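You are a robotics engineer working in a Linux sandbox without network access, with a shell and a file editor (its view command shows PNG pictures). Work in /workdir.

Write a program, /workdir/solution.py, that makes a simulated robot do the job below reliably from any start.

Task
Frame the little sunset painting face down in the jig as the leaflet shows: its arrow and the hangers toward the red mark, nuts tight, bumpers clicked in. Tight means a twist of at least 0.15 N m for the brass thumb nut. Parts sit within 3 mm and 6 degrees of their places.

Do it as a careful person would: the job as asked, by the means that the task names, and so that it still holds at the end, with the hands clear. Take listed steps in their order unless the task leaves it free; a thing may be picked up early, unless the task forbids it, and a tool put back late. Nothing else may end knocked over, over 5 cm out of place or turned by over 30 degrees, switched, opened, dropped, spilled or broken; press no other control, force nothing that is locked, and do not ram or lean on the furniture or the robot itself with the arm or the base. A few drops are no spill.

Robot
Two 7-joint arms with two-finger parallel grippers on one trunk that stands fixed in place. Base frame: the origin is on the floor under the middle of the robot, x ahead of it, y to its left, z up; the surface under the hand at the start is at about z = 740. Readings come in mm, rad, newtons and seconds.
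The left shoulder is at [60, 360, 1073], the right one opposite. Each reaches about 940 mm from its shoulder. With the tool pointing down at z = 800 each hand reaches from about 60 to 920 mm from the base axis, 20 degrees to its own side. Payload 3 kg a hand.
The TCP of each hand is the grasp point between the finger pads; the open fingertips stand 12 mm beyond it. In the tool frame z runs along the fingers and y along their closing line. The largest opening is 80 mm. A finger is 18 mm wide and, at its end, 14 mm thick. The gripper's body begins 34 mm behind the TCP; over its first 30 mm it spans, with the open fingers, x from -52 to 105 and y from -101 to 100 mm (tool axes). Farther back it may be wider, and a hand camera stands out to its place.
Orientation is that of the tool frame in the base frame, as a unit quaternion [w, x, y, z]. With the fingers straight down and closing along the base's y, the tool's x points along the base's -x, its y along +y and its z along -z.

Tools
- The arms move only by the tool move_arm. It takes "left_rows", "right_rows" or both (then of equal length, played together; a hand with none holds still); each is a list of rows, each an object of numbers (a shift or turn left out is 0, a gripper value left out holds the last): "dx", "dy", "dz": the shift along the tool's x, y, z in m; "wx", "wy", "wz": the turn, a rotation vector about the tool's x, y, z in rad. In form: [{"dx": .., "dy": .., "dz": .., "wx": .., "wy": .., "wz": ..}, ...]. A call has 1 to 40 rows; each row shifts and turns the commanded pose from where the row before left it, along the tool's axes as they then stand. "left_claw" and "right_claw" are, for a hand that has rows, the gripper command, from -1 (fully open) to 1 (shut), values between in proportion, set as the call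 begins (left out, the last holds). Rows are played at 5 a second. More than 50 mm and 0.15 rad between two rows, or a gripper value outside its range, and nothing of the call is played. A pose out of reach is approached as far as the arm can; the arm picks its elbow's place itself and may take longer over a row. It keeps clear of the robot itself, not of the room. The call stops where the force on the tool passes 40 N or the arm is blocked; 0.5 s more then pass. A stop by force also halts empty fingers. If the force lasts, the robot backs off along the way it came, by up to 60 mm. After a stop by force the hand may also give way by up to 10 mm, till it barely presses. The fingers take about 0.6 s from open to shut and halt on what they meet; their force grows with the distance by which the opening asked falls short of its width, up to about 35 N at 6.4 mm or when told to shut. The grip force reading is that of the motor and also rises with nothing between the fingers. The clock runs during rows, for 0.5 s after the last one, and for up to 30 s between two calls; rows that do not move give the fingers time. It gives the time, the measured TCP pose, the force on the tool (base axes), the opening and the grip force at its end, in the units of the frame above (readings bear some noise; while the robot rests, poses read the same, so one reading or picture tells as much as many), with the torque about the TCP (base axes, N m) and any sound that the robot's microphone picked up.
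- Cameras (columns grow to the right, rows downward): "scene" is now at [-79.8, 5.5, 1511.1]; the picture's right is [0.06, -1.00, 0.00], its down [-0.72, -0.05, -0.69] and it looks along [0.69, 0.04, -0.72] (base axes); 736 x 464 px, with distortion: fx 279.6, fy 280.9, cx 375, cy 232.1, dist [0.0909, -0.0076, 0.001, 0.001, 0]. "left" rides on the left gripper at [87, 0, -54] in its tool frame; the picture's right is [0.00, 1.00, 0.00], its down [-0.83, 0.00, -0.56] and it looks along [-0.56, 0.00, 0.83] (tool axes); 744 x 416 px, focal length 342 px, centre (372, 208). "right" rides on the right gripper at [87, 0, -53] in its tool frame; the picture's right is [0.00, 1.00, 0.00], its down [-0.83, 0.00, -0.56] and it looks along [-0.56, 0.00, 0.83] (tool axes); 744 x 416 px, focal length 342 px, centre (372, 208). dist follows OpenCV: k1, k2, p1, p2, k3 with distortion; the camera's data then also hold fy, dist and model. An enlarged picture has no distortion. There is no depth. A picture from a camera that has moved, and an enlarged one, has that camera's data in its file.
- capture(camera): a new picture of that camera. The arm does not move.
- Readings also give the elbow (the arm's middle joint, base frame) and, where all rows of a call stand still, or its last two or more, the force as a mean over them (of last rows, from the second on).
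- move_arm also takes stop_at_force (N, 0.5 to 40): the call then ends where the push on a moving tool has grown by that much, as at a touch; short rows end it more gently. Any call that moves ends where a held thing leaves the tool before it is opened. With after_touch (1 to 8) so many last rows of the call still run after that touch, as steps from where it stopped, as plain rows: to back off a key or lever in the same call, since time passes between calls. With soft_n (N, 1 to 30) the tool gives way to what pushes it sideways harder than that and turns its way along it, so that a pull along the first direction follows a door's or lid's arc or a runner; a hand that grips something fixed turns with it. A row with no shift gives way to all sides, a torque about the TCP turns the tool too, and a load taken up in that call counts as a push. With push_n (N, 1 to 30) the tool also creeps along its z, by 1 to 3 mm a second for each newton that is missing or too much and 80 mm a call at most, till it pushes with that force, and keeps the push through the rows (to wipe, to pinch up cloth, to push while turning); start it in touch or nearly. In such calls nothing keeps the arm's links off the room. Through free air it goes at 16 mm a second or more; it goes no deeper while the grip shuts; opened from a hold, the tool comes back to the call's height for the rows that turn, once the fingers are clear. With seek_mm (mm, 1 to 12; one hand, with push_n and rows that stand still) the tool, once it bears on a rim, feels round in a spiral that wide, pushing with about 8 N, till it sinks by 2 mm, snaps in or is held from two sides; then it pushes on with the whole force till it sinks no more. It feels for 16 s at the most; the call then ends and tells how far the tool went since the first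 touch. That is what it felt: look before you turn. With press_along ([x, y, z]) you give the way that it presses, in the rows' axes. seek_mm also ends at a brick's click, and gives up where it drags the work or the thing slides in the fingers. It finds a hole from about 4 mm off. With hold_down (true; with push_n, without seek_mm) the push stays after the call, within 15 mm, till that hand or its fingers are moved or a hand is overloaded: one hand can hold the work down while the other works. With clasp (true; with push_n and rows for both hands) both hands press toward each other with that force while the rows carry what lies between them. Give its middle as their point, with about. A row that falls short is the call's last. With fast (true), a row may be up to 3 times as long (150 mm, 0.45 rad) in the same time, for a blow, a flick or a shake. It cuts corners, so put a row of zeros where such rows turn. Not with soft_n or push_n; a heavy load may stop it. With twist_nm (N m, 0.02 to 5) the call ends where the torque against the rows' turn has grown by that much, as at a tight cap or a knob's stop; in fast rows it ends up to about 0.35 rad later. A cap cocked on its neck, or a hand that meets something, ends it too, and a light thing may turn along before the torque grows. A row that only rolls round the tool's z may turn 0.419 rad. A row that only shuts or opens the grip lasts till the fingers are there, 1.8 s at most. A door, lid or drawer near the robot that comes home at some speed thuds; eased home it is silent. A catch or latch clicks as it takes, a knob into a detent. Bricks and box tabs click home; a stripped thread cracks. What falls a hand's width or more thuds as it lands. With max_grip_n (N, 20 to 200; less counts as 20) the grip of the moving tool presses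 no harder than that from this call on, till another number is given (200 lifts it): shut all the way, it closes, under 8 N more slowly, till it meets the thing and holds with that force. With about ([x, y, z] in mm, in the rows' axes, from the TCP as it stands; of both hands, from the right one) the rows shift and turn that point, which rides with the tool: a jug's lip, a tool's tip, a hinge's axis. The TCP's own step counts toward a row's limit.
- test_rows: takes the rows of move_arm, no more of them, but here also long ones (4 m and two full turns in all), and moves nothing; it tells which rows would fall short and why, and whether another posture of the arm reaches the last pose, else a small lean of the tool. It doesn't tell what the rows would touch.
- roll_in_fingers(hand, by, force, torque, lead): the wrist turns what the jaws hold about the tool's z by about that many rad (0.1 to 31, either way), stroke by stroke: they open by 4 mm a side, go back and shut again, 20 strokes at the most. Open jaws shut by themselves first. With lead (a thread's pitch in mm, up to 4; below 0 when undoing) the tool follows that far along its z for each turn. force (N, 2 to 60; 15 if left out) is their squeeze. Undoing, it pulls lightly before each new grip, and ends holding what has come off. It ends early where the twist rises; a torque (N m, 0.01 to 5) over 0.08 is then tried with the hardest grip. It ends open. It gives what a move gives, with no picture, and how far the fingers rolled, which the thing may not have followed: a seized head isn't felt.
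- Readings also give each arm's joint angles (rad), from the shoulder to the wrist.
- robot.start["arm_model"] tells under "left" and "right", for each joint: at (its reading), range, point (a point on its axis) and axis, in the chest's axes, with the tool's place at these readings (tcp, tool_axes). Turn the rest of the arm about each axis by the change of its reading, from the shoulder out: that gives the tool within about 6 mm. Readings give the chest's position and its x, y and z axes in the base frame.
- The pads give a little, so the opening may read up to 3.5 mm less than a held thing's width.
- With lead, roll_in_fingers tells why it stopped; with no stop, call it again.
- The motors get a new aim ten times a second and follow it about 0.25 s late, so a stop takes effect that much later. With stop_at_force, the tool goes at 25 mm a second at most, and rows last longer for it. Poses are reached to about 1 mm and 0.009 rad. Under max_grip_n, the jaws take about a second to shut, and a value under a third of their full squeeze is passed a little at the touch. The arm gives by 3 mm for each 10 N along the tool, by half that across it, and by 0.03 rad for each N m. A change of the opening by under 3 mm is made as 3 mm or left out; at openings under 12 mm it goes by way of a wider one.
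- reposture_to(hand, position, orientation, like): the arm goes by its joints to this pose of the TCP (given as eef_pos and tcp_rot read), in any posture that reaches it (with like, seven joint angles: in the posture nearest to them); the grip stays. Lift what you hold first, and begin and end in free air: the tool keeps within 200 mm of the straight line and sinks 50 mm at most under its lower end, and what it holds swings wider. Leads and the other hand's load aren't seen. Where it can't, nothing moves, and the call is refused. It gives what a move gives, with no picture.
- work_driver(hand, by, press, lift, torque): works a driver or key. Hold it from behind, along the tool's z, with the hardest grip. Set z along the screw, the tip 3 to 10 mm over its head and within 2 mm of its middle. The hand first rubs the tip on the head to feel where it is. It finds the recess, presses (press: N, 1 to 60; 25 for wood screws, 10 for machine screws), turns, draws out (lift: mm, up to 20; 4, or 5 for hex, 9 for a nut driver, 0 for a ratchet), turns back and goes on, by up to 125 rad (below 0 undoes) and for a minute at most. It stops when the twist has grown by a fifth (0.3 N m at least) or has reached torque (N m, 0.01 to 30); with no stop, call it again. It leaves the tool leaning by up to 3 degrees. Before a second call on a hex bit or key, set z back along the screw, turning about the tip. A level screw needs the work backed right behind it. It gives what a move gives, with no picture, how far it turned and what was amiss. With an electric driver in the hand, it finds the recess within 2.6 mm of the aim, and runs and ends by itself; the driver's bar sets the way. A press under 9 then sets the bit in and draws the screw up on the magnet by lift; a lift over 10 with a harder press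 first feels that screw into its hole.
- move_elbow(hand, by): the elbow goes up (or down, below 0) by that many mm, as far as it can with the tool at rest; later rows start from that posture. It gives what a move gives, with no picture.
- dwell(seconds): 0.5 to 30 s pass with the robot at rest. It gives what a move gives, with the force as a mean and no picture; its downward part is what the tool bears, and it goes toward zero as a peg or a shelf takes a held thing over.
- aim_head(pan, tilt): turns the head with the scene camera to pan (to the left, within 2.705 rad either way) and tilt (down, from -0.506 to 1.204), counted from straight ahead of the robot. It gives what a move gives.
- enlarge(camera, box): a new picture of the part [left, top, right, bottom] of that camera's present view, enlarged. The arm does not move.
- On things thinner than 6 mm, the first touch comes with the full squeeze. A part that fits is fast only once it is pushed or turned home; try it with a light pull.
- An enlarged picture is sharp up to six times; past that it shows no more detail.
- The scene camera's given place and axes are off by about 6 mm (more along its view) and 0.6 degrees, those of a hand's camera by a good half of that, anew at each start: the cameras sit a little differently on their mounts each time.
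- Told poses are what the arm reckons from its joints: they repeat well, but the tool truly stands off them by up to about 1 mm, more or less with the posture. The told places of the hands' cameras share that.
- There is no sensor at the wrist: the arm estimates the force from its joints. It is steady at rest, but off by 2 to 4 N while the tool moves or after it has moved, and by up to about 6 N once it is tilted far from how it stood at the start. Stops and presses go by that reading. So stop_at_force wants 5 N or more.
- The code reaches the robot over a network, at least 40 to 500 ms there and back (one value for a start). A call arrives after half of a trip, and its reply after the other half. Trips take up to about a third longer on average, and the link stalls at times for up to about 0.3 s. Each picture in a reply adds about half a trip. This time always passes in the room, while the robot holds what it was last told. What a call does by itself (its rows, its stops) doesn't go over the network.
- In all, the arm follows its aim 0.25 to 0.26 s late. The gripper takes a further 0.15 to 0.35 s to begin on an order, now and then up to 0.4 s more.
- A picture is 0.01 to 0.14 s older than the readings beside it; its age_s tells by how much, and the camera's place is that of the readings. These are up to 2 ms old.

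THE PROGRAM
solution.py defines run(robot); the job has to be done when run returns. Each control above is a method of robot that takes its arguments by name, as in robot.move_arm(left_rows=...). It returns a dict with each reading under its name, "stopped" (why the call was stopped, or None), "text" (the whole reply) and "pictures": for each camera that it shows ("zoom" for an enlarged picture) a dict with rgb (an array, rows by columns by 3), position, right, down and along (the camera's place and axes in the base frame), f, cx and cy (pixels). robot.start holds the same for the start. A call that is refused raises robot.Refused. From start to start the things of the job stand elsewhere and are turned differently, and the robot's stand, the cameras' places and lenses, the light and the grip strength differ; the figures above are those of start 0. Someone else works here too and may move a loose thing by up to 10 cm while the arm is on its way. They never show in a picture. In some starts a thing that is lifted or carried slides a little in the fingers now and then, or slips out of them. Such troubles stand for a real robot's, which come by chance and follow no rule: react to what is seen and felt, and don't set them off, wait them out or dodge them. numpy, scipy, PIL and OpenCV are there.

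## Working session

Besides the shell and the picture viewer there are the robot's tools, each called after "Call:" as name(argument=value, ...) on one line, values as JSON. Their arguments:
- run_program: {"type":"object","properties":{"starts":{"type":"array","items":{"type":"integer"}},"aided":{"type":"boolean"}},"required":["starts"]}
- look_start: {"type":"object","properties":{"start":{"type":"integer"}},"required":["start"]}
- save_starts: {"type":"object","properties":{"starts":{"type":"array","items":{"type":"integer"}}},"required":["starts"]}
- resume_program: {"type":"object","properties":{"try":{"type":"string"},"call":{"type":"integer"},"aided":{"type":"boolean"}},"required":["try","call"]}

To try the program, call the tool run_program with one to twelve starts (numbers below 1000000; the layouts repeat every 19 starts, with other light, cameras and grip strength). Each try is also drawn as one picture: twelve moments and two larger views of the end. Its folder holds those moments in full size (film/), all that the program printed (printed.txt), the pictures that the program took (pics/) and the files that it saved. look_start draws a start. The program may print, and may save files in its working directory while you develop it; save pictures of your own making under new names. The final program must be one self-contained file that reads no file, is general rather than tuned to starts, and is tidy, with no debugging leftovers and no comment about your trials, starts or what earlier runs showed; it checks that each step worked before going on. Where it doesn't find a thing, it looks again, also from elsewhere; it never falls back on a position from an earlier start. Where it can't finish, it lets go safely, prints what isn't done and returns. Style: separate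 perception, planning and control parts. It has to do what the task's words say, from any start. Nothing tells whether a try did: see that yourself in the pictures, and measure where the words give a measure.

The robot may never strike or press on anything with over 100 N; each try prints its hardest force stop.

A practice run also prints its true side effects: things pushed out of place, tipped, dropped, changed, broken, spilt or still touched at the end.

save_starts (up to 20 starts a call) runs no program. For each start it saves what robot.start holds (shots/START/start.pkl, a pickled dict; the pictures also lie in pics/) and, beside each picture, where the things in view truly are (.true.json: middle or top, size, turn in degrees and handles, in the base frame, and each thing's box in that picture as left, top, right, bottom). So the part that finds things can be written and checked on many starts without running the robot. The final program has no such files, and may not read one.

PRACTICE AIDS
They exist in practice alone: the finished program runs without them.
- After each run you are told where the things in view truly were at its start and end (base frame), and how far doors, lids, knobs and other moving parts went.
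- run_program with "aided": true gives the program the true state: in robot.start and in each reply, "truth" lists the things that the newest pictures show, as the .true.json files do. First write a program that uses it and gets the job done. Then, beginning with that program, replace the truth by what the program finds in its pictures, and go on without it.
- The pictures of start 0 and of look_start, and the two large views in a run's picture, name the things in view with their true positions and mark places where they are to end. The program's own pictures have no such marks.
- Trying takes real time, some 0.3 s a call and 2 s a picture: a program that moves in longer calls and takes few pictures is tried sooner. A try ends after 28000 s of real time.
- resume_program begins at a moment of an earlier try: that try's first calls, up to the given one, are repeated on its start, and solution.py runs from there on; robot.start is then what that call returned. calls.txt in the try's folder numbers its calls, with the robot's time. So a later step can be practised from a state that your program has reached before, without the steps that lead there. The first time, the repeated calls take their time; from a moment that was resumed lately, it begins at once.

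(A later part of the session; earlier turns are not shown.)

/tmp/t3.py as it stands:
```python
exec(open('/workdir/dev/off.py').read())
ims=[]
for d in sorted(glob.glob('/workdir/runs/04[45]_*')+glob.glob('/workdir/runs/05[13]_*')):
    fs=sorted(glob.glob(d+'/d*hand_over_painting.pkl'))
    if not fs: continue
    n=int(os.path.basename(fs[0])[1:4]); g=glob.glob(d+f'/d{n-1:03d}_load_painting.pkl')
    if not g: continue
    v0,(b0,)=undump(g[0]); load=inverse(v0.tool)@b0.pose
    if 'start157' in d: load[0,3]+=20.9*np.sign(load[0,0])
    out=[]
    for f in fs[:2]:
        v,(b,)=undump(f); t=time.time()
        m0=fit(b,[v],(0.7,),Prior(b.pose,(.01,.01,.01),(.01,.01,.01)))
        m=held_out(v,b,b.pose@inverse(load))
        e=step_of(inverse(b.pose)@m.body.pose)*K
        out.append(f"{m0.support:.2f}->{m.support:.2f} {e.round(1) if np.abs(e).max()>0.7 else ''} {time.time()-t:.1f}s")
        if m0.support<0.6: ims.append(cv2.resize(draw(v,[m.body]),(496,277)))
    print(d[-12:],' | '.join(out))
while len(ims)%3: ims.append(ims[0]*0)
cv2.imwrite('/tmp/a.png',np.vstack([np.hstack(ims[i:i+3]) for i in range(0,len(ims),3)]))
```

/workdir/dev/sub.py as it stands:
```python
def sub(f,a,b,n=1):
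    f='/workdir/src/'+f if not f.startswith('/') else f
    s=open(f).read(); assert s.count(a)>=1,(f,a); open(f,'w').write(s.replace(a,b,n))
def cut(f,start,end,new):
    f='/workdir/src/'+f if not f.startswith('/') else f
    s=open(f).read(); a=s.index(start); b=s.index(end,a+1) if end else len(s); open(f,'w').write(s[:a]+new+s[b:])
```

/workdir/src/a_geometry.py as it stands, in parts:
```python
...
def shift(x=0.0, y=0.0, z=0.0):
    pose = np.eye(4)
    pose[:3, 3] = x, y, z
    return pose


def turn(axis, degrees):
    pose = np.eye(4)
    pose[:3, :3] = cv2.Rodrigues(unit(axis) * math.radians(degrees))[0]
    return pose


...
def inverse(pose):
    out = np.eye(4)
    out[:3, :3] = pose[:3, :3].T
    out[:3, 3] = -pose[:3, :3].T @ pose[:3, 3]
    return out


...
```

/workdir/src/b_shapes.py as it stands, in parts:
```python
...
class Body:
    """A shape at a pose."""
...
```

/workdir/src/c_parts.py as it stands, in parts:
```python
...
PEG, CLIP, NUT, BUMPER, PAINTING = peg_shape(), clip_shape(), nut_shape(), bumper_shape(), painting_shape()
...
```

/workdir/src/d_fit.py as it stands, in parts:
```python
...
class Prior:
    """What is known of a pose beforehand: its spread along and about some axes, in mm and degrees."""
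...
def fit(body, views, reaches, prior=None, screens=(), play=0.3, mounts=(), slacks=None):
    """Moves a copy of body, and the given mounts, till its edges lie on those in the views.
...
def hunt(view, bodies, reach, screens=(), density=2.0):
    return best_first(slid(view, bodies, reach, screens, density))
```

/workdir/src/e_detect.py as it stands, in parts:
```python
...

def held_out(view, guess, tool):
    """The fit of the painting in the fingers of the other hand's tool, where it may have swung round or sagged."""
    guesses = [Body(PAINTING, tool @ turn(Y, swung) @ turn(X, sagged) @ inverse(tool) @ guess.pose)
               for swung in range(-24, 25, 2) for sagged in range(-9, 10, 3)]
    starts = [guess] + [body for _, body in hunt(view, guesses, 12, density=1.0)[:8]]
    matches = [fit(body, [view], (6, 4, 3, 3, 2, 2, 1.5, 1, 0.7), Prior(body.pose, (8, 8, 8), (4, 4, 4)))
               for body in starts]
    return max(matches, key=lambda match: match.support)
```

```bash
cd /workdir && cat src/h_plan.py
```

```text
# =============================================================================
# Planning: how to take hold of a part, and where to put it down.
# =============================================================================

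@dataclass(eq=False)
class Grip:
    """The tool's pose in a part's frame, and the width of the part between the pads."""
    tool: np.ndarray
    width: float
    cost: float = 0.0


@dataclass(eq=False)
class Plan:
    """Which arm takes a part and how, and where it goes. Without a place, it is only put down elsewhere."""
    part: Part
    arm: object
    grip: Grip
    opening: float
    place: tuple = None
    goal: np.ndarray = None


@dataclass(eq=False)
class Drag:
    """Which arm draws a part along the ground, from which pose of the tool, and which way. With no opening
    the shut fingertips rest on the part. Otherwise they come down beside it, and pinch it as it lies."""
    part: Part
    arm: object
    tool: np.ndarray
    opening: float
    way: np.ndarray


def leaning(yaw, lean):
    """The tool pointing down, but leaning so that its camera rises."""
    return turn(Z, yaw) @ turn(Y, lean) @ DOWN


def grips_from_above(tip, yaws, width, cost=0.0):
    """Grips with the middle of the fingertips at a point of the part."""
    return [Grip(shift(*tip) @ shift(z=6 * abs(math.sin(math.radians(lean)))) @ leaning(yaw, lean)
                 @ shift(z=-FINGER_TIP), width, cost + abs(lean) / 15)
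            for yaw in yaws for lean in (0, -12, 12, -24, 24)]


# The grips with which a part can be built in.
GRIPS = {
    **{bar: [grip for x in (0, -30, 30, -55, 55) if abs(x) < bar.high[0] - 55
             for grip in grips_from_above((x, BAR_WIDTH / 2, 7), (0, 180), BAR_WIDTH, abs(x) / 20)] for bar in BARS},
    PEG: grips_from_above((0, 0, -0.5), (0, 180), 10.5) + grips_from_above((0, 0, -0.5), (90, 270), 22, 3),
    CLIP: grips_from_above((2, 0, 0), (0, 180), 14) + grips_from_above((2, 0, 1), (0, 180), 14, 2),
    NUT: grips_from_above((0, 0, 3), range(0, 360, 30), 21.8),
    PAINTING: grips_from_above((0, 0, 6.5), (0, 180), CROSSBAR),
    BUMPER: grips_from_above((0, 0, 1), range(0, 360, 30), 14),
}
# The lines along which the fingers can close on a part: a point, the direction, the width and a cost.
HANDLES = {
    **{bar: [((x, BAR_WIDTH / 2, 13), Y, BAR_WIDTH, abs(x) / 20) for x in (0, -30, 30, -50, 50)] for bar in BARS},
    PEG: [((0, 0, 0), X, 22, 0), ((0, 0, 0), Y, 10.5, 0.5), ((0, 0, 0), Z, 13, 0)],
    CLIP: [((x, 0, 2.85), Y, 14, abs(x - 2) / 15) for x in (2, 17, -9)]
          + [((4.3, 0, 2.85), X, 42, 0.5), ((6, 0, 2.85), Z, 5.7, 1)],
    NUT: [((0, 0, 5.5), Z, 11, 2)],
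    BUMPER: [((0, 0, 0), Z, 17, 1)],
}
LEANS = (0, -7, 7, -14, 14, -24, 24, 36, 46)
LEAN_LIMITS = (-32, 46)  # beyond these the camera or the hand's body meets the table


def handles(part):
    found = list(HANDLES.get(part.shape, ()))
    if part.shape in BARS and not upright(part):
        found += [((0, STUD_INSET, STUD_TOP - back), X, STUD_WIDTH, 2 - back / 4) for back in (8, 5, 3, 1)]
    if part.shape in ROUND:
        up = part.pose[2, :3]
        yaws = range(0, 180, 30) if abs(up[2]) > 0.97 else [heading(up) + 90]
        middle = (0, 0, 7.1 if part.shape is NUT else 0)
        found += [(middle, turn(Z, yaw)[:3, 0], 2 * part.shape.high[0], 0) for yaw in yaws]
    return found


def lowest(shape, pose):
    return carry(pose, shape.corners)[:, 2].min()


def loose_grips(part):
    """The grips with which a part can be lifted as it lies."""
    grips = []
    for point, axis, width, cost in handles(part):
        point, line = carry(part.pose, point), part.pose[:3, :3] @ axis
        highest = point[2] + (1.5 if part.shape is PEG else -1)
        if abs(line[2]) < 0.2:
            highest, line = highest - abs(line[2]) * width / 2, unit(line * (1, 1, 0))
        for y, lean in itertools.product((line, -line) if abs(line[2]) < 0.35 else (), LEANS):
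            z = unit(y * y[2] - Z)
            tool = from_axes(np.cross(y, z), y, z, point) @ turn(Y, lean) @ shift(z=-3)
            tips = lowest(finger_shape(round(width + 7)), tool)
            least = max(0.0, lowest(part.shape, part.pose) + 1.3 + abs(lean) / 30 - tips)
            grips += [Grip(inverse(part.pose) @ raised(tool, least + more), width, cost + abs(lean) / 25 + more / 3)
                      for more in np.arange(0, 8, 1.5) if tips + least + more < highest + 1.5 * (more == 0)]
    return grips


def opening_for(world, part, grip):
    """How far the fingers can be open on their way down to a grip, or None if they cannot get there."""
    but = [] if grip.width == STUD_WIDTH else [part]
    for spare in (12, 7):
        if world.admits(part.pose @ grip.tool, grip.width + spare, *but):
            return grip.width + spare
    return None


def habit(arm, tools):
    """A cost that keeps a new plan near the one that an arm is following, and off those that went wrong."""
    return np.array([0.3 * min(1.0, angle_apart(tool, arm.pose) / 20) + 0.3 * arm.parked
                     + sum(distance(tool, bad) < 12 and angle_apart(tool, bad) < 18 for bad in arm.mishaps)
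                     for tool in tools])


def upright(part):
    """Whether a part stands as it is built in, but for its heading."""
    _, lack, angle = stance(part)
    return lack == 0 and angle < 15


def plan_direct(world, arms, part, places):
    """A grip with which one arm can both take a part and build it in at one of the places."""
    if not upright(part):
        return None
    if part.pose[2, 2] < 0:
        part.pose = part.pose @ turn(X, 180)
    spins = range(0, 360, 30) if part.shape in ROUND else (0, 180) if part.shape is PEG else (0,)
    ends = [(place, world.goal(place) @ turn(Z, spin)) for place in places for spin in spins]
    grips = GRIPS[part.shape]
    picks = np.array([part.pose @ grip.tool for grip in grips])
    costs = []
    for arm in arms:
        pick = arm.chain.solve(picks)[1] + [grip.cost for grip in grips] + habit(arm, picks)
        seat = arm.chain.solve([goal @ grip.tool for grip in grips for _, goal in ends])[1]
        costs.append(pick[:, None] + 2 * seat.reshape(len(grips), -1))
    costs, openings = np.array(costs), {}
    for a, g, e in zip(*np.unravel_index(np.argsort(costs, axis=None), costs.shape)):
        if costs[a, g, e] > 12:
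            break
        if g not in openings:
            openings[g] = opening_for(world, part, grips[g])
        if openings[g] and world.admits(raised(ends[e][1] @ grips[g].tool, 8), grips[g].width + 8, part):
            return Plan(part, arms[a], grips[g], openings[g], *ends[e])
    return None


def rests(shape, grip):
    """The ways to put down a part in a grip: the quarter turns that it then lacks,
    the tool's lean, and the angle by which the part has to settle by itself."""
    for up, lack in stances(shape, np.cross(grip.tool[:3, 1], Z)):
        x, y, z = up @ grip.tool[:3, :3]
        needed = math.degrees(math.atan2(x, -z))
        lean = float(np.clip(needed, *LEAN_LIMITS))
        if abs(y) < 0.25 and abs(needed - lean) < (40 if shape in BARS else 15):
            yield lack, lean, abs(needed - lean)


def pick_options(world, arms, part):
    """The ways to lift a part and put it down again, the best first: the quarter turns
    that it then lacks, a plan without a goal, and the tool's lean at the end."""
    grips, options, openings = loose_grips(part), [], {}
    picks = [part.pose @ grip.tool for grip in grips]
    for arm in arms if grips else ():
        for grip, strain in zip(grips, arm.chain.solve(picks)[1] + habit(arm, picks)):
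            options += [(20 * lack + settling / 4 + abs(lean) / 40 + grip.cost + strain, lack, arm, grip, lean)
                        for lack, lean, settling in rests(part.shape, grip) if strain < 9]
    for _, lack, arm, grip, lean in sorted(options, key=lambda option: option[0]):
        if grip not in openings:
            openings[grip] = opening_for(world, part, grip)
        if openings[grip]:
            yield lack, Plan(part, arm, grip, openings[grip]), lean


def landings(world, plan, lean, spots):
    """The poses in which a plan's arm can let its part go at the spots, the best first.
    spots are pairs of a point and a cost."""
    part, grip = plan.part, plan.grip
    goal = set_down(part.shape, leaning(0, lean) @ inverse(grip.tool), (0, 0, 0.3)).pose
    goal = raised(goal, max(0.0, 1.3 - lowest(finger_shape(round(grip.width)), goal @ grip.tool)))
    goals = [shift(*point) @ turn(Z, yaw) @ goal for point, _ in spots for yaw in range(0, 360, 30)]
    if goals:
        costs = plan.arm.chain.solve(np.array(goals) @ grip.tool)[1] + np.repeat([cost for _, cost in spots], 12)
        for k in np.argsort(costs):
            if (costs[k] < 14 and world.admits(goals[k] @ grip.tool, grip.width + 14, part)
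                    and world.clearance(Body(part.shape, raised(goals[k], 8)), part) > 6):
                yield goals[k], spots[k // 12][0]


def rated_spots(world, part, takers):
    """The free spots, each with a cost that is low if it is roomy, near and easy for one of the takers."""
    spots = world.free_spots(part, hook_room(world))
    if not spots:
        return []
    tools = [shift(*point + 15 * Z) @ leaning(yaw, 0) for point, _ in spots for yaw in (-60, 0, 60)]
    strains = np.min([arm.chain.solve(tools)[1].reshape(-1, 3).min(1) for arm in takers], axis=0)
    return [(point, min(strain, 6) + max(0, 55 - room) / 12 + np.linalg.norm(point - part.middle) / 400)
            for (point, room), strain in zip(spots, strains)]


@contextlib.contextmanager
def supposing(part, pose):
    """Lets the planning try out a part at another pose."""
    before, part.pose = part.pose, pose
    try:
        yield
    finally:
        part.pose = before


def plan_shift(world, arms, part, places=None):
    """A way to put a part down at a free spot, as nearly upright as can be. If it is
    due at one of the places, it has to be a step nearer to that from there."""
    def leads_on(goal, ground, lack):
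        with supposing(part, laid_flat(Body(part.shape, goal), ground).pose):
            if lack:
                return next(pick_options(world, arms, part), (lack,))[0] < lack
            return plan_direct(world, arms, part, places) is not None

    seats = [world.goal(place) @ shift(z=15) @ leaning(yaw, 0) for place in places or () for yaw in range(0, 360, 90)]
    takers = [arm for arm in arms if seats and arm.chain.solve(seats)[1].min() < 4] or arms
    spots, tried = rated_spots(world, part, takers), collections.Counter()
    for lack, plan, lean in pick_options(world, arms, part):
        tried[plan.arm, lack] += 1
        if tried[plan.arm, lack] <= 2:
            for goal, point in itertools.islice(landings(world, plan, lean, spots), 12):
                if not places or leads_on(goal, point[2], lack):
                    plan.goal = goal
                    return plan
    return None


def plan_room(world, arms, part):
    """A move that takes away a neighbour that keeps the fingers from a part."""
    gaps = {other: part.clearance(other, 60) for other in world.loose
            if other is not part and other.certain and other.shape in HANDLES}
    for other in sorted((other for other in gaps if gaps[other] < 60), key=gaps.get):
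        with supposing(other, raised(other.pose, -200)):
            helps = any(pick_options(world, arms, part))
        plan = helps and plan_shift(world, arms, other)
        if plan:
            return plan
    return None


def tips_at(point, attitude):
    """The tool's pose with the lowest edges of the fingertips at a point."""
    corners = carry(attitude, finger_shape(0).corners)
    return shift(*point - corners[corners[:, 2] < corners[:, 2].min() + 0.01].mean(0)) @ attitude


def touches(world, arms, part):
    """The arms, poses and openings with which the fingertips can rest on a part or straddle it, the best first."""
    options = []
    spots = [part.middle] + [carry(part.pose, (x, 0, 2.85)) for x in (-8, 16) if part.shape is CLIP]
    for yaw, lean, aside, spot in itertools.product(range(0, 360, 30), (0, -7, 7, -14, 14, -24, 24), (0, -9, 9), spots):
        top = np.r_[spot[:2], ground_under(spot + 30 * Z, [part], world.table)]
        cost = 2 * (part.shape in ROUND) + abs(lean) / 15 + abs(aside) / 6 + np.linalg.norm(spot - part.middle) / 10
        options.append((cost, tips_at(top, leaning(yaw, lean)) @ shift(y=aside), 0))
    foot = np.r_[part.middle[:2], ground_under(part.middle, world.bodies(part), world.table)]
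    for yaw, lean in itertools.product(range(0, 360, 10), LEANS):
        tool = tips_at(foot + 1.8 * Z, leaning(yaw, lean))
        width = 2 * np.abs(carry(inverse(tool), part.corners)[:, 1]).max()
        options.append((1 + abs(lean) / 40 + width / 25, tool, width + 10))
    tools = [tool for _, tool, _ in options]
    strains = {arm: arm.chain.solve(tools)[1] + habit(arm, tools) for arm in arms}
    rated = [(cost + strain, arm, tool, opening) for arm in arms
             for (cost, tool, opening), strain in zip(options, strains[arm]) if strain < 9]
    for _, arm, tool, opening in sorted(rated, key=lambda option: option[0]):
        fingers = Body(finger_shape(round(opening)), tool)
        if fingers.clearance(part) > -2 and world.admits(raised(tool, -1), opening, part):
            yield arm, tool, opening


def drag_ways(world, arms, part, pinched):
    """The ways along which a part can slide into the open: first those that end where it can be gripped."""
    others = [body for body in world.bodies(part) if body.clearance(part, 140) < 140]
    ground = ground_under(part.middle, others, world.table)
    walls = [Solid(np.vstack([corners, corners - 100 * Z])) for body in others for solid in body.shape.solids
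             for corners in [carry(body.pose, solid.corners)] if corners[:, 2].max() > ground + 2]
    feelers, turns, options = carry(part.pose, part.shape.feelers), range(0, 360, 15), []
    if part.shape in ROUND and stance(part)[1] == 1 and not pinched:
        turns = heading(part.pose[:3, 2]) + np.array([-15, 0, 15, 165, 180, 195])
    for degrees, length in itertools.product(turns, (20, 35, 55, 80, 110)):
        way = length * turn(Z, degrees)[:3, 0]
        end = part.middle + way
        gaps = [min([24] + [wall.gap(feelers + k * way).min() for wall in walls])
                for k in np.linspace(0, 1, length // 5)]
        level = np.ptp([ground, *ground_under(end + ring(circle(part.shape.radius), 0), others, world.table)]) < 2
        if min(gaps) >= min(gaps[0], 2) - 0.5 and level and world.top.gap(end[None])[0] < 0:
            stretch = min(np.linalg.norm((end - arm.chain.points[0])[:2]) for arm in arms)
            options.append((length / 8 - gaps[-1] + max(0, stretch - 740), way))
    ways = [way for _, way in sorted(options, key=lambda option: option[0])[:20]]
    for way in ways:
        with supposing(part, laid_flat(Body(part.shape, shift(*way) @ part.pose), ground).pose):
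            good = any(pick_options(world, arms, part))
        if good:
            yield way
    yield from ways


def plan_drag(world, arms, part):
    """A way to draw a small part into the open."""
    holds = collections.defaultdict(list)
    for arm, tool, opening in itertools.islice(touches(world, arms, part), 30) if part.shape in LIES else ():
        holds[opening > 0].append((arm, tool, opening))
    for pinched in holds:
        for way in drag_ways(world, arms, part, pinched):
            for arm, tool, opening in holds[pinched]:
                path = [shift(*way * k - Z) @ tool for k in (0.25, 0.5, 0.75, 1)]
                if (all(world.admits(pose, opening, part, heights=(0, 25)) for pose in path)
                        and arm.chain.solve(path)[1].max() < 9):
                    return Drag(part, arm, tool, opening, way)
    return None


def plan_for(world, arms, parts, places=None):
    """The next move that brings one of the parts to one of the places, or nearer to it.
    Without places, the move that gets it out of the way."""
    parts = sorted(parts, key=lambda part: (part.failures, part.middle[1]))
    plans = itertools.chain((plan_direct(world, arms, part, places) for part in parts if places),
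                            (plan_shift(world, arms, part, places) for part in parts),
                            (plan_room(world, arms, part) for part in parts),
                            (plan_drag(world, arms, part) for part in parts))
    plan = next(filter(None, plans), None)
    if plan is None:
        parts[0].failures += 1
        raise Setback(f"neither hand gets at the {NAMES[parts[0].shape]}", parts[0].middle)
    return plan


def plan_upright(world, arms, point, opening, *but):
    """The arm and the pose with which the tool stands upright at a point most easily."""
    tools = [shift(*point) @ leaning(yaw, 0) for yaw in range(0, 360, 30)]
    options = [(cost, arm, tool) for arm in arms
               for cost, tool in zip(arm.chain.solve(tools)[1] + habit(arm, tools), tools) if np.isfinite(cost)]
    for _, arm, tool in sorted(options, key=lambda option: option[0]):
        if world.admits(raised(tool, 3), opening, *but):
            return arm, tool
    raise Setback("neither hand gets at the frame", point)


def sight(target, span, yaw, lean):
    """The tool's pose from which its camera looks at a target, leaning from the vertical."""
    camera = leaning(yaw, angle_between(CAMERA[:3, 2], Z) - lean) @ CAMERA
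    return placed(camera, target) @ shift(z=-span) @ inverse(CAMERA)


def plan_sight(world, arms, target, span, ways):
    """The arm and pose that look at a target most easily. ways are triples of yaw, lean and cost."""
    tools = [sight(target, span, yaw, lean) for yaw, lean, _ in ways]
    options = []
    for arm in arms:
        joints, strain = arm.chain.solve(tools)
        costs = strain + [cost for *_, cost in ways] + 0.1 * np.abs(joints - arm.joints).max(1)
        options += [(cost, arm, tool) for cost, tool in zip(costs, tools) if np.isfinite(cost)]
    for _, arm, tool in sorted(options, key=lambda option: option[0]):
        if world is None or world.clearance(Body(PALM, tool), beyond=30) >= 30:
            return arm, tool
    return None, None


def from_above(yaw):
    return [(yaw, lean, (lean / 15) ** 2) for lean in range(-30, 31, 10)]


def slanting(yaw, lean):
    return [(yaw + turned, lean + more, abs(turned) / 20 + more / 10)
            for turned in (-20, 0, 20) for more in (0, 10, 20)]


# The painting lies face up on its rack. One hand hooks a finger under its end, tips it up,
# grips it and holds it out. The other takes it by the crossbar on its back.

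def pitched(pitch):
    """The tool pointing along x and pitched down, with one finger above the other."""
    along, _, up = turn(Y, pitch)[:3, :3].T
    return from_axes(np.cross(up, along), up, along)


def hook_path(painting, aside):
    """The tool's poses that put the lower finger under the painting's right end, and tip it up."""
    inward = painting.pose[:3, 1] * np.sign(painting.pose[1, 1])
    edge = (shift(*painting.pose[:3, 3] - PAINTING_THICKNESS * Z) @ turn(Z, heading(inward))
            @ shift(-PAINTING_HALF[1], aside))
    pivot, depth, steep, flat = PAINTING_HALF[1] + 46.7, 10.0, 48.0, 26.0

    def tool(tilt, pitch, below=0.0, back=0.0):
        prop = carry(shift(pivot) @ turn(Y, tilt), (depth - back - pivot, 0, -below))
        return edge @ shift(*prop) @ pitched(pitch) @ shift(0, 40, 6.5)

    return ([tool(0, steep, -22, 50), tool(0, steep, 3, depth + 4), tool(0, steep, 3)]
            + [tool(11 * k, steep + (flat - steep) * k) for k in np.linspace(0, 1, 5)])


def hook_bodies(painting, aside):
    return [Body(shape, tool) for tool in hook_path(painting, aside) for shape in (finger_shape(80), PALM)]


def hook_room(world):
    """The space that is to be kept free for taking the painting off its rack."""
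    return [body for part in world.loose if part.shape is PAINTING and not upright(part)
            for body in hook_bodies(part, 0)]


def plan_hook(world, arms, painting):
    """The arm that hooks the painting, how far aside from the middle of its end, and the parts in the way."""
    options = []
    for arm, aside in itertools.product(arms, (0, -15, 15, -30, 30)):
        strain = arm.chain.solve(hook_path(painting, aside))[1].max()
        touched = [other for other in world.bodies(painting) if np.isfinite(strain)
                   and min(body.clearance(other, 5) for body in hook_bodies(painting, aside)) < 3]
        if np.isfinite(strain) and all(other in world.loose for other in touched):
            options.append((strain + abs(aside) / 15 + 4 * len(touched), arm, aside, touched))
    return min(options, key=lambda option: option[0])[1:] if options else None


def plan_handover(world, giver, taker):
    """Where one arm holds the painting out, and the grip with which the other takes it."""
    tools = np.array([shift(x, 0, world.table + 280) @ turn(Z, yaw) @ pitched(pitch) @ turn(Z, 180)
                      for x in (500, 600, 700) for yaw in (-30, 0, 30, 45, 60) for pitch in (30, 45)])
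    joints, strain = giver.chain.solve(tools)
    strain = strain + 0.5 * np.abs(joints - giver.joints).max(1)
    options = []
    for grip in GRIPS[PAINTING]:
        seat = taker.chain.solve([world.goal(("painting", 0)) @ grip.tool])[1][0]
        costs = strain + grip.cost + 2 * seat + np.maximum(
            *(taker.chain.solve(tools @ giver.load.pose @ grip.tool @ shift(z=-back))[1] for back in (0, 100)))
        options.append((costs.min(), tools[costs.argmin()], grip))
    return min(options, key=lambda option: option[0])[1:]
```

```bash
cd /workdir && cat > /tmp/p1.py <<'EOF'
import sys; sys.path.insert(0,'/workdir/dev')
from sub import *
cut_src=open('/workdir/src/e_detect.py').read()
i=cut_src.index('def held_out(')
new='''def held_out(view, guess, tool):
    """The fit of the painting in the fingers of the other hand's tool, where it may have slid, swung or sagged."""
    moves = itertools.product(range(-30, 31, 15), range(-24, 25, 3), range(-9, 10, 3))
    guesses = [Body(PAINTING, tool @ shift(slide) @ turn(Y, swung) @ turn(X, sagged) @ inverse(tool) @ guess.pose)
               for slide, swung, sagged in moves]
    starts = [guess] + [body for _, body in hunt(view, guesses, 14, density=0.8)[:10]]
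    matches = [fit(body, [view], (6, 4, 3, 3, 2, 2, 1.5, 1, 0.7), Prior(body.pose, (8, 8, 8), (4, 4, 4)))
               for body in starts]
    return max(matches, key=lambda match: match.support)

'''
open('/workdir/src/e_detect.py','w').write(cut_src[:i]+new)
EOF
python3 /tmp/p1.py && time python3 /tmp/t3.py
```

```text
044_start120 0.43->0.82 [24.6  0.   0.  -0.1  0.  -0. ] 2.0s | 0.41->0.78 [25.1 -0.1 -0.7 -0.4  0.6  0.2] 2.0s
044_start121 0.73->0.78 [-0.1  0.2 -0.8  0.9 -0.3 -0.1] 1.7s | 0.73->0.76 [-0.3  0.1 -0.1  0.6  0.8 -0.1] 1.9s
044_start122 0.70->0.79 [-0.3  0.2 -0.8  0.8 -0.1 -0.2] 1.6s | 0.79->0.79  1.9s
044_start123 0.78->0.79  1.8s | 0.79->0.79  1.9s
044_start124 0.79->0.79  1.5s | 0.80->0.80  1.7s
044_start125 0.77->0.77  1.6s | 0.78->0.78  1.8s
044_start126 0.80->0.80  1.7s | 0.79->0.79  1.9s
044_start127 0.77->0.79  1.7s | 0.79->0.79  2.0s
044_start128 0.74->0.77  1.6s | 0.79->0.79  1.9s
044_start129 0.80->0.80  1.8s | 0.74->0.78 [ 0.2  0.  -0.5  0.1 -0.7 -0. ] 2.0s
044_start131 0.79->0.80  1.9s | 0.79->0.78  1.9s
045_start132 0.46->0.78 [17.2 -0.1 -0.9 -0.5 -0.3  0.2] 1.7s | 0.43->0.80 [17.4 -0.  -0.2 -0.  -0.2  0. ] 2.0s
045_start133 0.74->0.79 [-0.3 -0.2 -0.9 -0.6  0.2  0.1] 1.8s | 0.79->0.79  2.1s
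045_start134 0.76->0.80  1.9s | 0.80->0.75  2.0s
045_start136 0.81->0.81  2.0s | 0.77->0.80  2.1s
045_start137 0.36->0.79 [-2.9  0.2 -1.4  0.3 -1.  -2.2] 1.9s | 0.75->0.76  2.1s
045_start138 0.70->0.79 [ 0.1 -0.  -0.5 -0.  -0.8  0.1] 1.8s | 0.77->0.80 [ 0.2 -0.  -0.5 -0.  -0.8  0. ] 2.0s
045_start139 0.79->0.79  1.9s | 0.75->0.75  2.1s
045_start140 0.79->0.79  2.0s | 0.71->0.75  2.2s
045_start141 0.67->0.76 [-0.3  0.2 -0.8  0.8 -0.1 -0.2] 2.0s | 0.77->0.77  2.1s
045_start142 0.78->0.78  2.0s | 0.78->0.78  2.1s
045_start143 0.78->0.78  1.9s | 0.78->0.78  2.1s
051_start144 0.79->0.79  2.0s | 0.73->0.76  2.0s
051_start145 0.78->0.78  1.8s | 0.74->0.76  2.1s
051_start147 0.78->0.79  2.0s | 0.79->0.79  2.0s
051_start148 0.79->0.79  1.8s | 0.74->0.80  2.1s
051_start149 0.72->0.78 [ 0.2 -0.  -0.8 -0.1 -1.1  0. ] 2.0s | 0.77->0.73  1.7s
051_start150 0.79->0.79  1.7s | 0.75->0.78  2.0s
051_start151 0.79->0.79  2.1s | 0.80->0.79  2.2s
051_start152 0.75->0.79 [-0.2 -0.2 -0.9 -0.7  0.1  0.1] 1.9s | 0.80->0.80  1.9s
051_start153 0.79->0.78  1.8s | 0.74->0.77  2.1s
051_start154 0.74->0.79 [-0.2 -0.2 -0.8 -0.6  0.2  0.1] 1.9s | 0.76->0.79  2.1s
051_start155 0.78->0.78  2.0s | 0.78->0.78  2.1s
053_start146 0.78->0.78  1.8s | 0.77->0.77  2.2s
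053_start156 0.22->0.79 [-10.8  -0.9   0.7   0.5  -1.6  -8.3] 1.9s | 0.22->0.75 [-10.   -0.5   2.    1.1  -1.5  -9. ] 2.0s
053_start157 0.29->0.61 [-0.7 10.2  4.8 -8.2  4.   0.3] 1.9s | 0.42->0.49 [  3.3  -3.9  13.3 -10.1   0.2   2.4] 2.1s
053_start158 0.79->0.80  1.7s | 0.76->0.76  2.0s
053_start159 0.77->0.78  1.9s | 0.71->0.78  2.2s
053_start160 0.70->0.79 [ 0.1  0.  -0.5  0.2 -0.8  0. ] 1.8s | 0.74->0.78  1.9s
053_start161 0.76->0.78 [-0.2 -0.2 -0.7 -0.6  0.2  0.1] 2.0s | 0.73->0.79  2.1s
053_start162 0.78->0.77  1.8s | 0.79->0.79  2.0s
053_start163 0.78->0.79  1.9s | 0.79->0.79  2.1s
053_start164 0.77->0.78  1.9s | 0.78->0.78  2.1s
053_start165 0.75->0.78  1.8s | 0.79->0.78  2.0s
053_start166 0.74->0.77 [-0.2 -0.2 -0.7 -0.6  0.1  0.1] 1.9s | 0.80->0.80  2.1s
real	2m55.608s
user	2m53.978s
sys	0m0.543s
```

View /tmp/a.png

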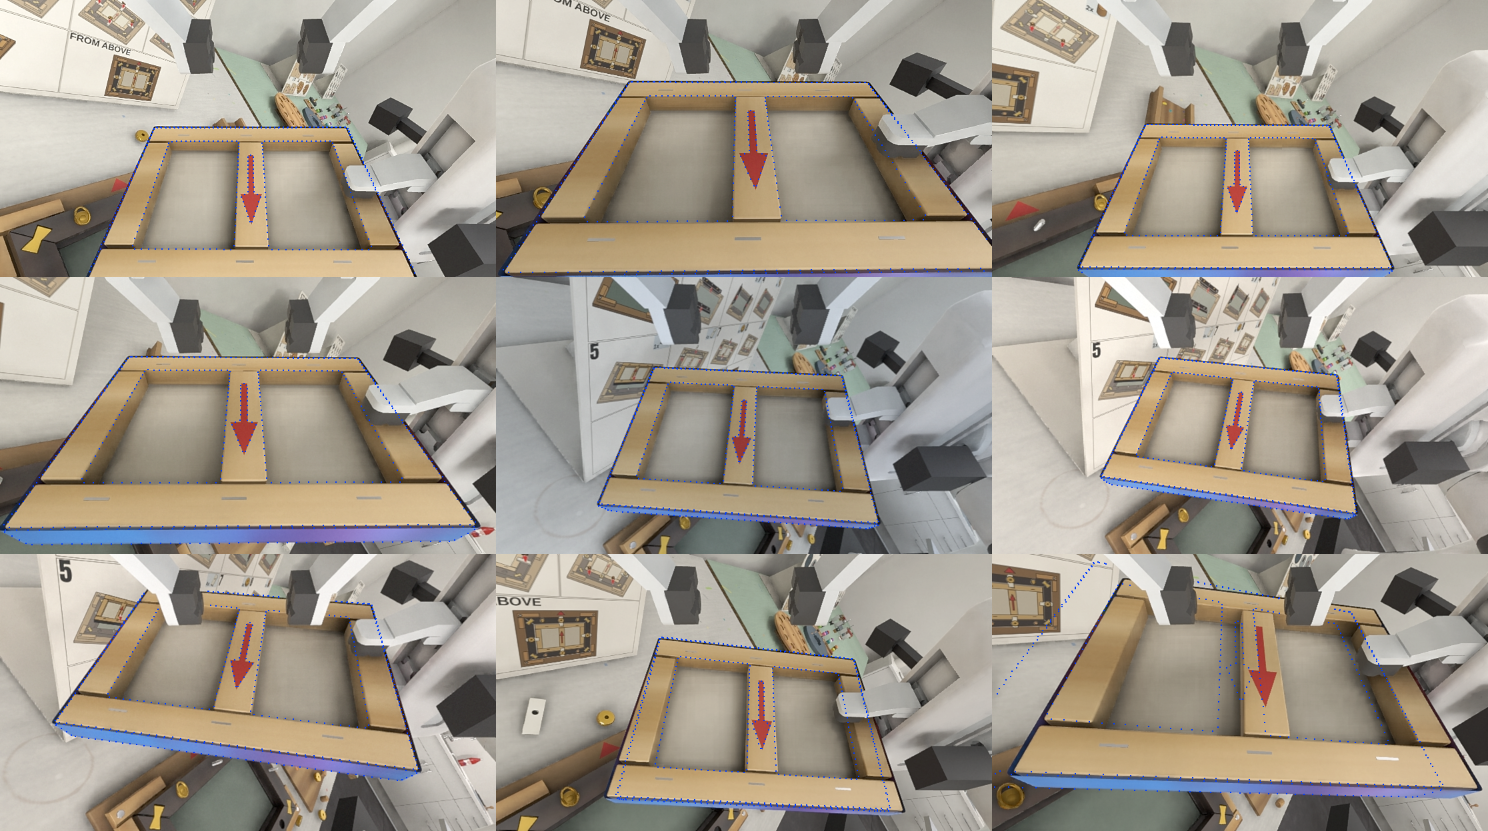

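```bash
cd /workdir && for s in 053_start157 053_start156 045_start132 044_start120; do echo == $s; grep -n -i -E "painting|CHECKPOINT (pegs|sb)|hand_over|HEARD|STOP" runs/$s/log.txt | grep -v -E "examine_|_peg|_bar" | head -32; done
```

```text
== 053_start157
8:STOP[58] reposture_to stopped (left hand): the held thing left the tool; the commanded pose is now the measured one
9:HEARD[58] thud
12:CHECKPOINT sb1 call 59 t=117.9 real=1144
22:CHECKPOINT sb2 call 81 t=175.2 real=1276
32:CHECKPOINT sb3 call 104 t=238.4 real=1383
147:CHECKPOINT pegs call 393 t=705.5 real=1915
149:  d081_sight_painting_painting s=0.76/0.97 [-0.1 -0.2  0.   0.  -0.   0.4]
150:  d082_sight_painting_painting s=0.71/0.94 [ 0.  -0.2  0.   0.  -0.  -0.2]
151:  closed hook_painting 16.0
152:  d083_load_painting s=0.42/0.27 [-20.9  -0.8  -0.   -0.1  -0.5  -0.4]
154:Setback: the painting sits askew in the fingers.
155:CHECKPOINT sb4 call 414 t=739.5 real=1950
156:  d084_hand_over_painting s=0.29/0.79 [-1.1  1.  -1.9  0.5  1.6 -1.9]
157:  d085_hand_over_painting s=0.42/0.46 [ 0.5  0.2  2.2 -2.4 -2.  -0.5]
158:  closed hand_over 19.5
159:  d086_load_painting s=0.77/0.74 [ 1.5 -0.  -0.1  0.2  0.9  0.3]
170:  d095_seated_painting s=0.71/0.88 [ 0.3  0.  -0.  -0.  -0.1 -0.4]
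171:  height ('painting', 0) -0.02
172:CHECKPOINT painting call 446 t=804.1 real=2038
205:STOP[529] move_arm stopped in row 3 (left hand): it sank and bears again, or is held from two sides; the commanded pose is now th
244:STOP[638] roll_in_fingers the twist at the wrist rose to the torque asked for
272:STOP[718] roll_in_fingers the twist at the wrist rose to the torque asked for
300:STOP[800] roll_in_fingers the twist at the wrist rose to the torque asked for
328:STOP[881] roll_in_fingers the twist at the wrist rose to the torque asked for
354:HEARD[932] snap
377:HEARD[977] snap
384:The painting is framed.
== 053_start156
125:CHECKPOINT pegs call 353 t=576.9 real=1862
127:  d075_sight_painting_painting s=0.70/0.88 [ 0.1 -0.   0.1  0.  -0.   0.4]
128:  d076_sight_painting_painting s=0.73/0.88 [-0.3  0.1  0.   0.  -0.   0. ]
129:  closed hook_painting 16.0
130:  d077_load_painting s=0.84/0.90 [ 0.3  2.   0.  -0.2  0.4 -0.1]
131:  d078_hand_over_painting s=0.22/0.95 [-1.3 -0.4 -0.5 -0.6  1.1  0.4]
132:  d079_hand_over_painting s=0.22/0.96 [-1.4 -0.1 -1.  -0.5  0.7  0.7]
133:  closed hand_over 21.6
134:  d080_load_painting s=0.78/0.96 [-10.   -0.    1.5   0.4  -2.5   0.4]
145:  d089_seated_painting s=0.74/0.93 [ 0.5 -0.5 -0.1  0.   0.  -0.2]
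146:  height ('painting', 0) -0.08
147:CHECKPOINT painting call 407 t=674.5 real=1984
229:STOP[642] roll_in_fingers the twist at the wrist rose to the torque asked for
257:STOP[723] roll_in_fingers the twist at the wrist rose to the torque asked for
291:STOP[822] roll_in_fingers the twist at the wrist rose to the torque asked for
327:STOP[931] roll_in_fingers the twist at the wrist rose to the torque asked for
346:HEARD[963] snap
364:STOP[997] reposture_to stopped (right hand): the held thing left the tool; the commanded pose is now the measured one
367:CHECKPOINT sb1 call 998 t=1658.4 real=3748
385:HEARD[1048] snap
392:The painting is framed.
== 045_start132
14:STOP[72] reposture_to stopped (left hand): the held thing left the tool; the commanded pose is now the measured one
119:CHECKPOINT pegs call 317 t=512.3 real=1256
121:  d072_sight_painting_painting s=0.79/0.98 [-0.3 -0.5  0.   0.  -0.  -0.2]
122:  d073_sight_painting_painting s=0.78/0.82 [-0.1  0.4  0.  -0.  -0.   0.1]
123:  closed hook_painting 16.0
124:  d074_load_painting s=0.79/0.98 [-20.    0.5   0.    0.1   0.    0.4]
126:  d075_hand_over_painting s=0.46/0.62 [ 1.4  0.1  0.6  0.2 -0.2 -0.4]
127:  d076_hand_over_painting s=0.42/0.52 [-0.5 -0.4 -0.8 -0.5  0.1  0.2]
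128:  closed hand_over 19.2
129:  d077_load_painting s=0.84/0.97 [18.   0.   1.2  0.  -3.8  0.1]
140:  d086_seated_painting s=0.80/0.92 [ 1.1 -0.9  0.3  0.1  0.3 -0.1]
141:  height ('painting', 0) 0.26
142:CHECKPOINT painting call 367 t=596.4 real=1336
175:STOP[454] move_arm stopped in row 3 (right hand): it sank and bears again, or is held from two sides; the commanded pose is now t
180:STOP[466] move_arm stopped in row 3 (right hand): it sank and bears again, or is held from two sides; the commanded pose is now t
185:STOP[478] move_arm stopped in row 3 (right hand): it sank and bears again, or is held from two sides; the commanded pose is now t
189:STOP[489] move_arm stopped in row 3 (right hand): the force on the tool passed its limit at 61 N (the readings are from after the
194:STOP[497] move_arm stopped in row 6 (right hand): the force on the tool passed its limit at 40 N (the readings are from after the
196:STOP[503] move_arm stopped in row 3 (right hand): it sank and bears again, or is held from two sides; the commanded pose is now t
232:STOP[599] reposture_to stopped (left hand): the held thing left the tool; the commanded pose is now the measured one
256:STOP[683] roll_in_fingers the twist at the wrist rose to the torque asked for
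284:STOP[764] roll_in_fingers the twist at the wrist rose to the torque asked for
320:STOP[864] roll_in_fingers the twist at the wrist rose to the torque asked for
357:STOP[986] roll_in_fingers the twist at the wrist rose to the torque asked for
371:STOP[1012] roll_in_fingers the twist at the wrist rose to the torque asked for
396:HEARD[1061] snap
425:HEARD[1124] snap
432:The painting is framed.
== 044_start120
117:CHECKPOINT pegs call 335 t=580.7 real=1433
119:  d073_sight_painting_painting s=0.74 [-0.3 -0.6  0.  -0.  -0.   0.3]
120:  d074_sight_painting_painting s=0.67 [-0.1  0.5  0.   0.  -0.   0. ]
121:  closed hook_painting 16.0
122:  d075_load_painting s=0.80 [-31.2   2.9   0.    0.    0.    0.6]
123:  d076_hand_over_painting s=0.43 [ 3.4 -0.7  2.2  0.6 -0.2 -0.7]
124:  d077_hand_over_painting s=0.41 [-1.6 -0.2 -0.7 -0.2 -0.3  0. ]
125:  closed hand_over 19.6
126:  d078_load_painting s=0.83 [27.3 -0.2  2.  -0.1 -4.2 -0.4]
137:  d087_seated_painting s=0.79 [ 0.5  0.1  0.  -0.2  0.3  0.4]
138:  height ('painting', 0) 0.04
139:CHECKPOINT painting call 390 t=679.7 real=1524
209:STOP[590] roll_in_fingers the twist at the wrist rose to the torque asked for
237:STOP[676] roll_in_fingers the twist at the wrist rose to the torque asked for
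265:STOP[756] roll_in_fingers the twist at the wrist rose to the torque asked for
293:STOP[838] roll_in_fingers the twist at the wrist rose to the torque asked for
324:HEARD[908] snap
352:HEARD[971] snap
359:The painting is framed.
```

```bash
cd /workdir && python3 - <<'EOF'
import cv2,glob,numpy as np
fs=['runs/044_start120/d075_load_painting.jpg','runs/045_start132/d074_load_painting.jpg','runs/053_start157/d083_load_painting.jpg','runs/053_start156/d077_load_painting.jpg']
ims=[cv2.resize(cv2.imread(f),(744,416)) for f in fs]
cv2.imwrite('/tmp/a.png',np.vstack([np.hstack(ims[:2]),np.hstack(ims[2:])]))
EOF
```

```text
(no output)
```

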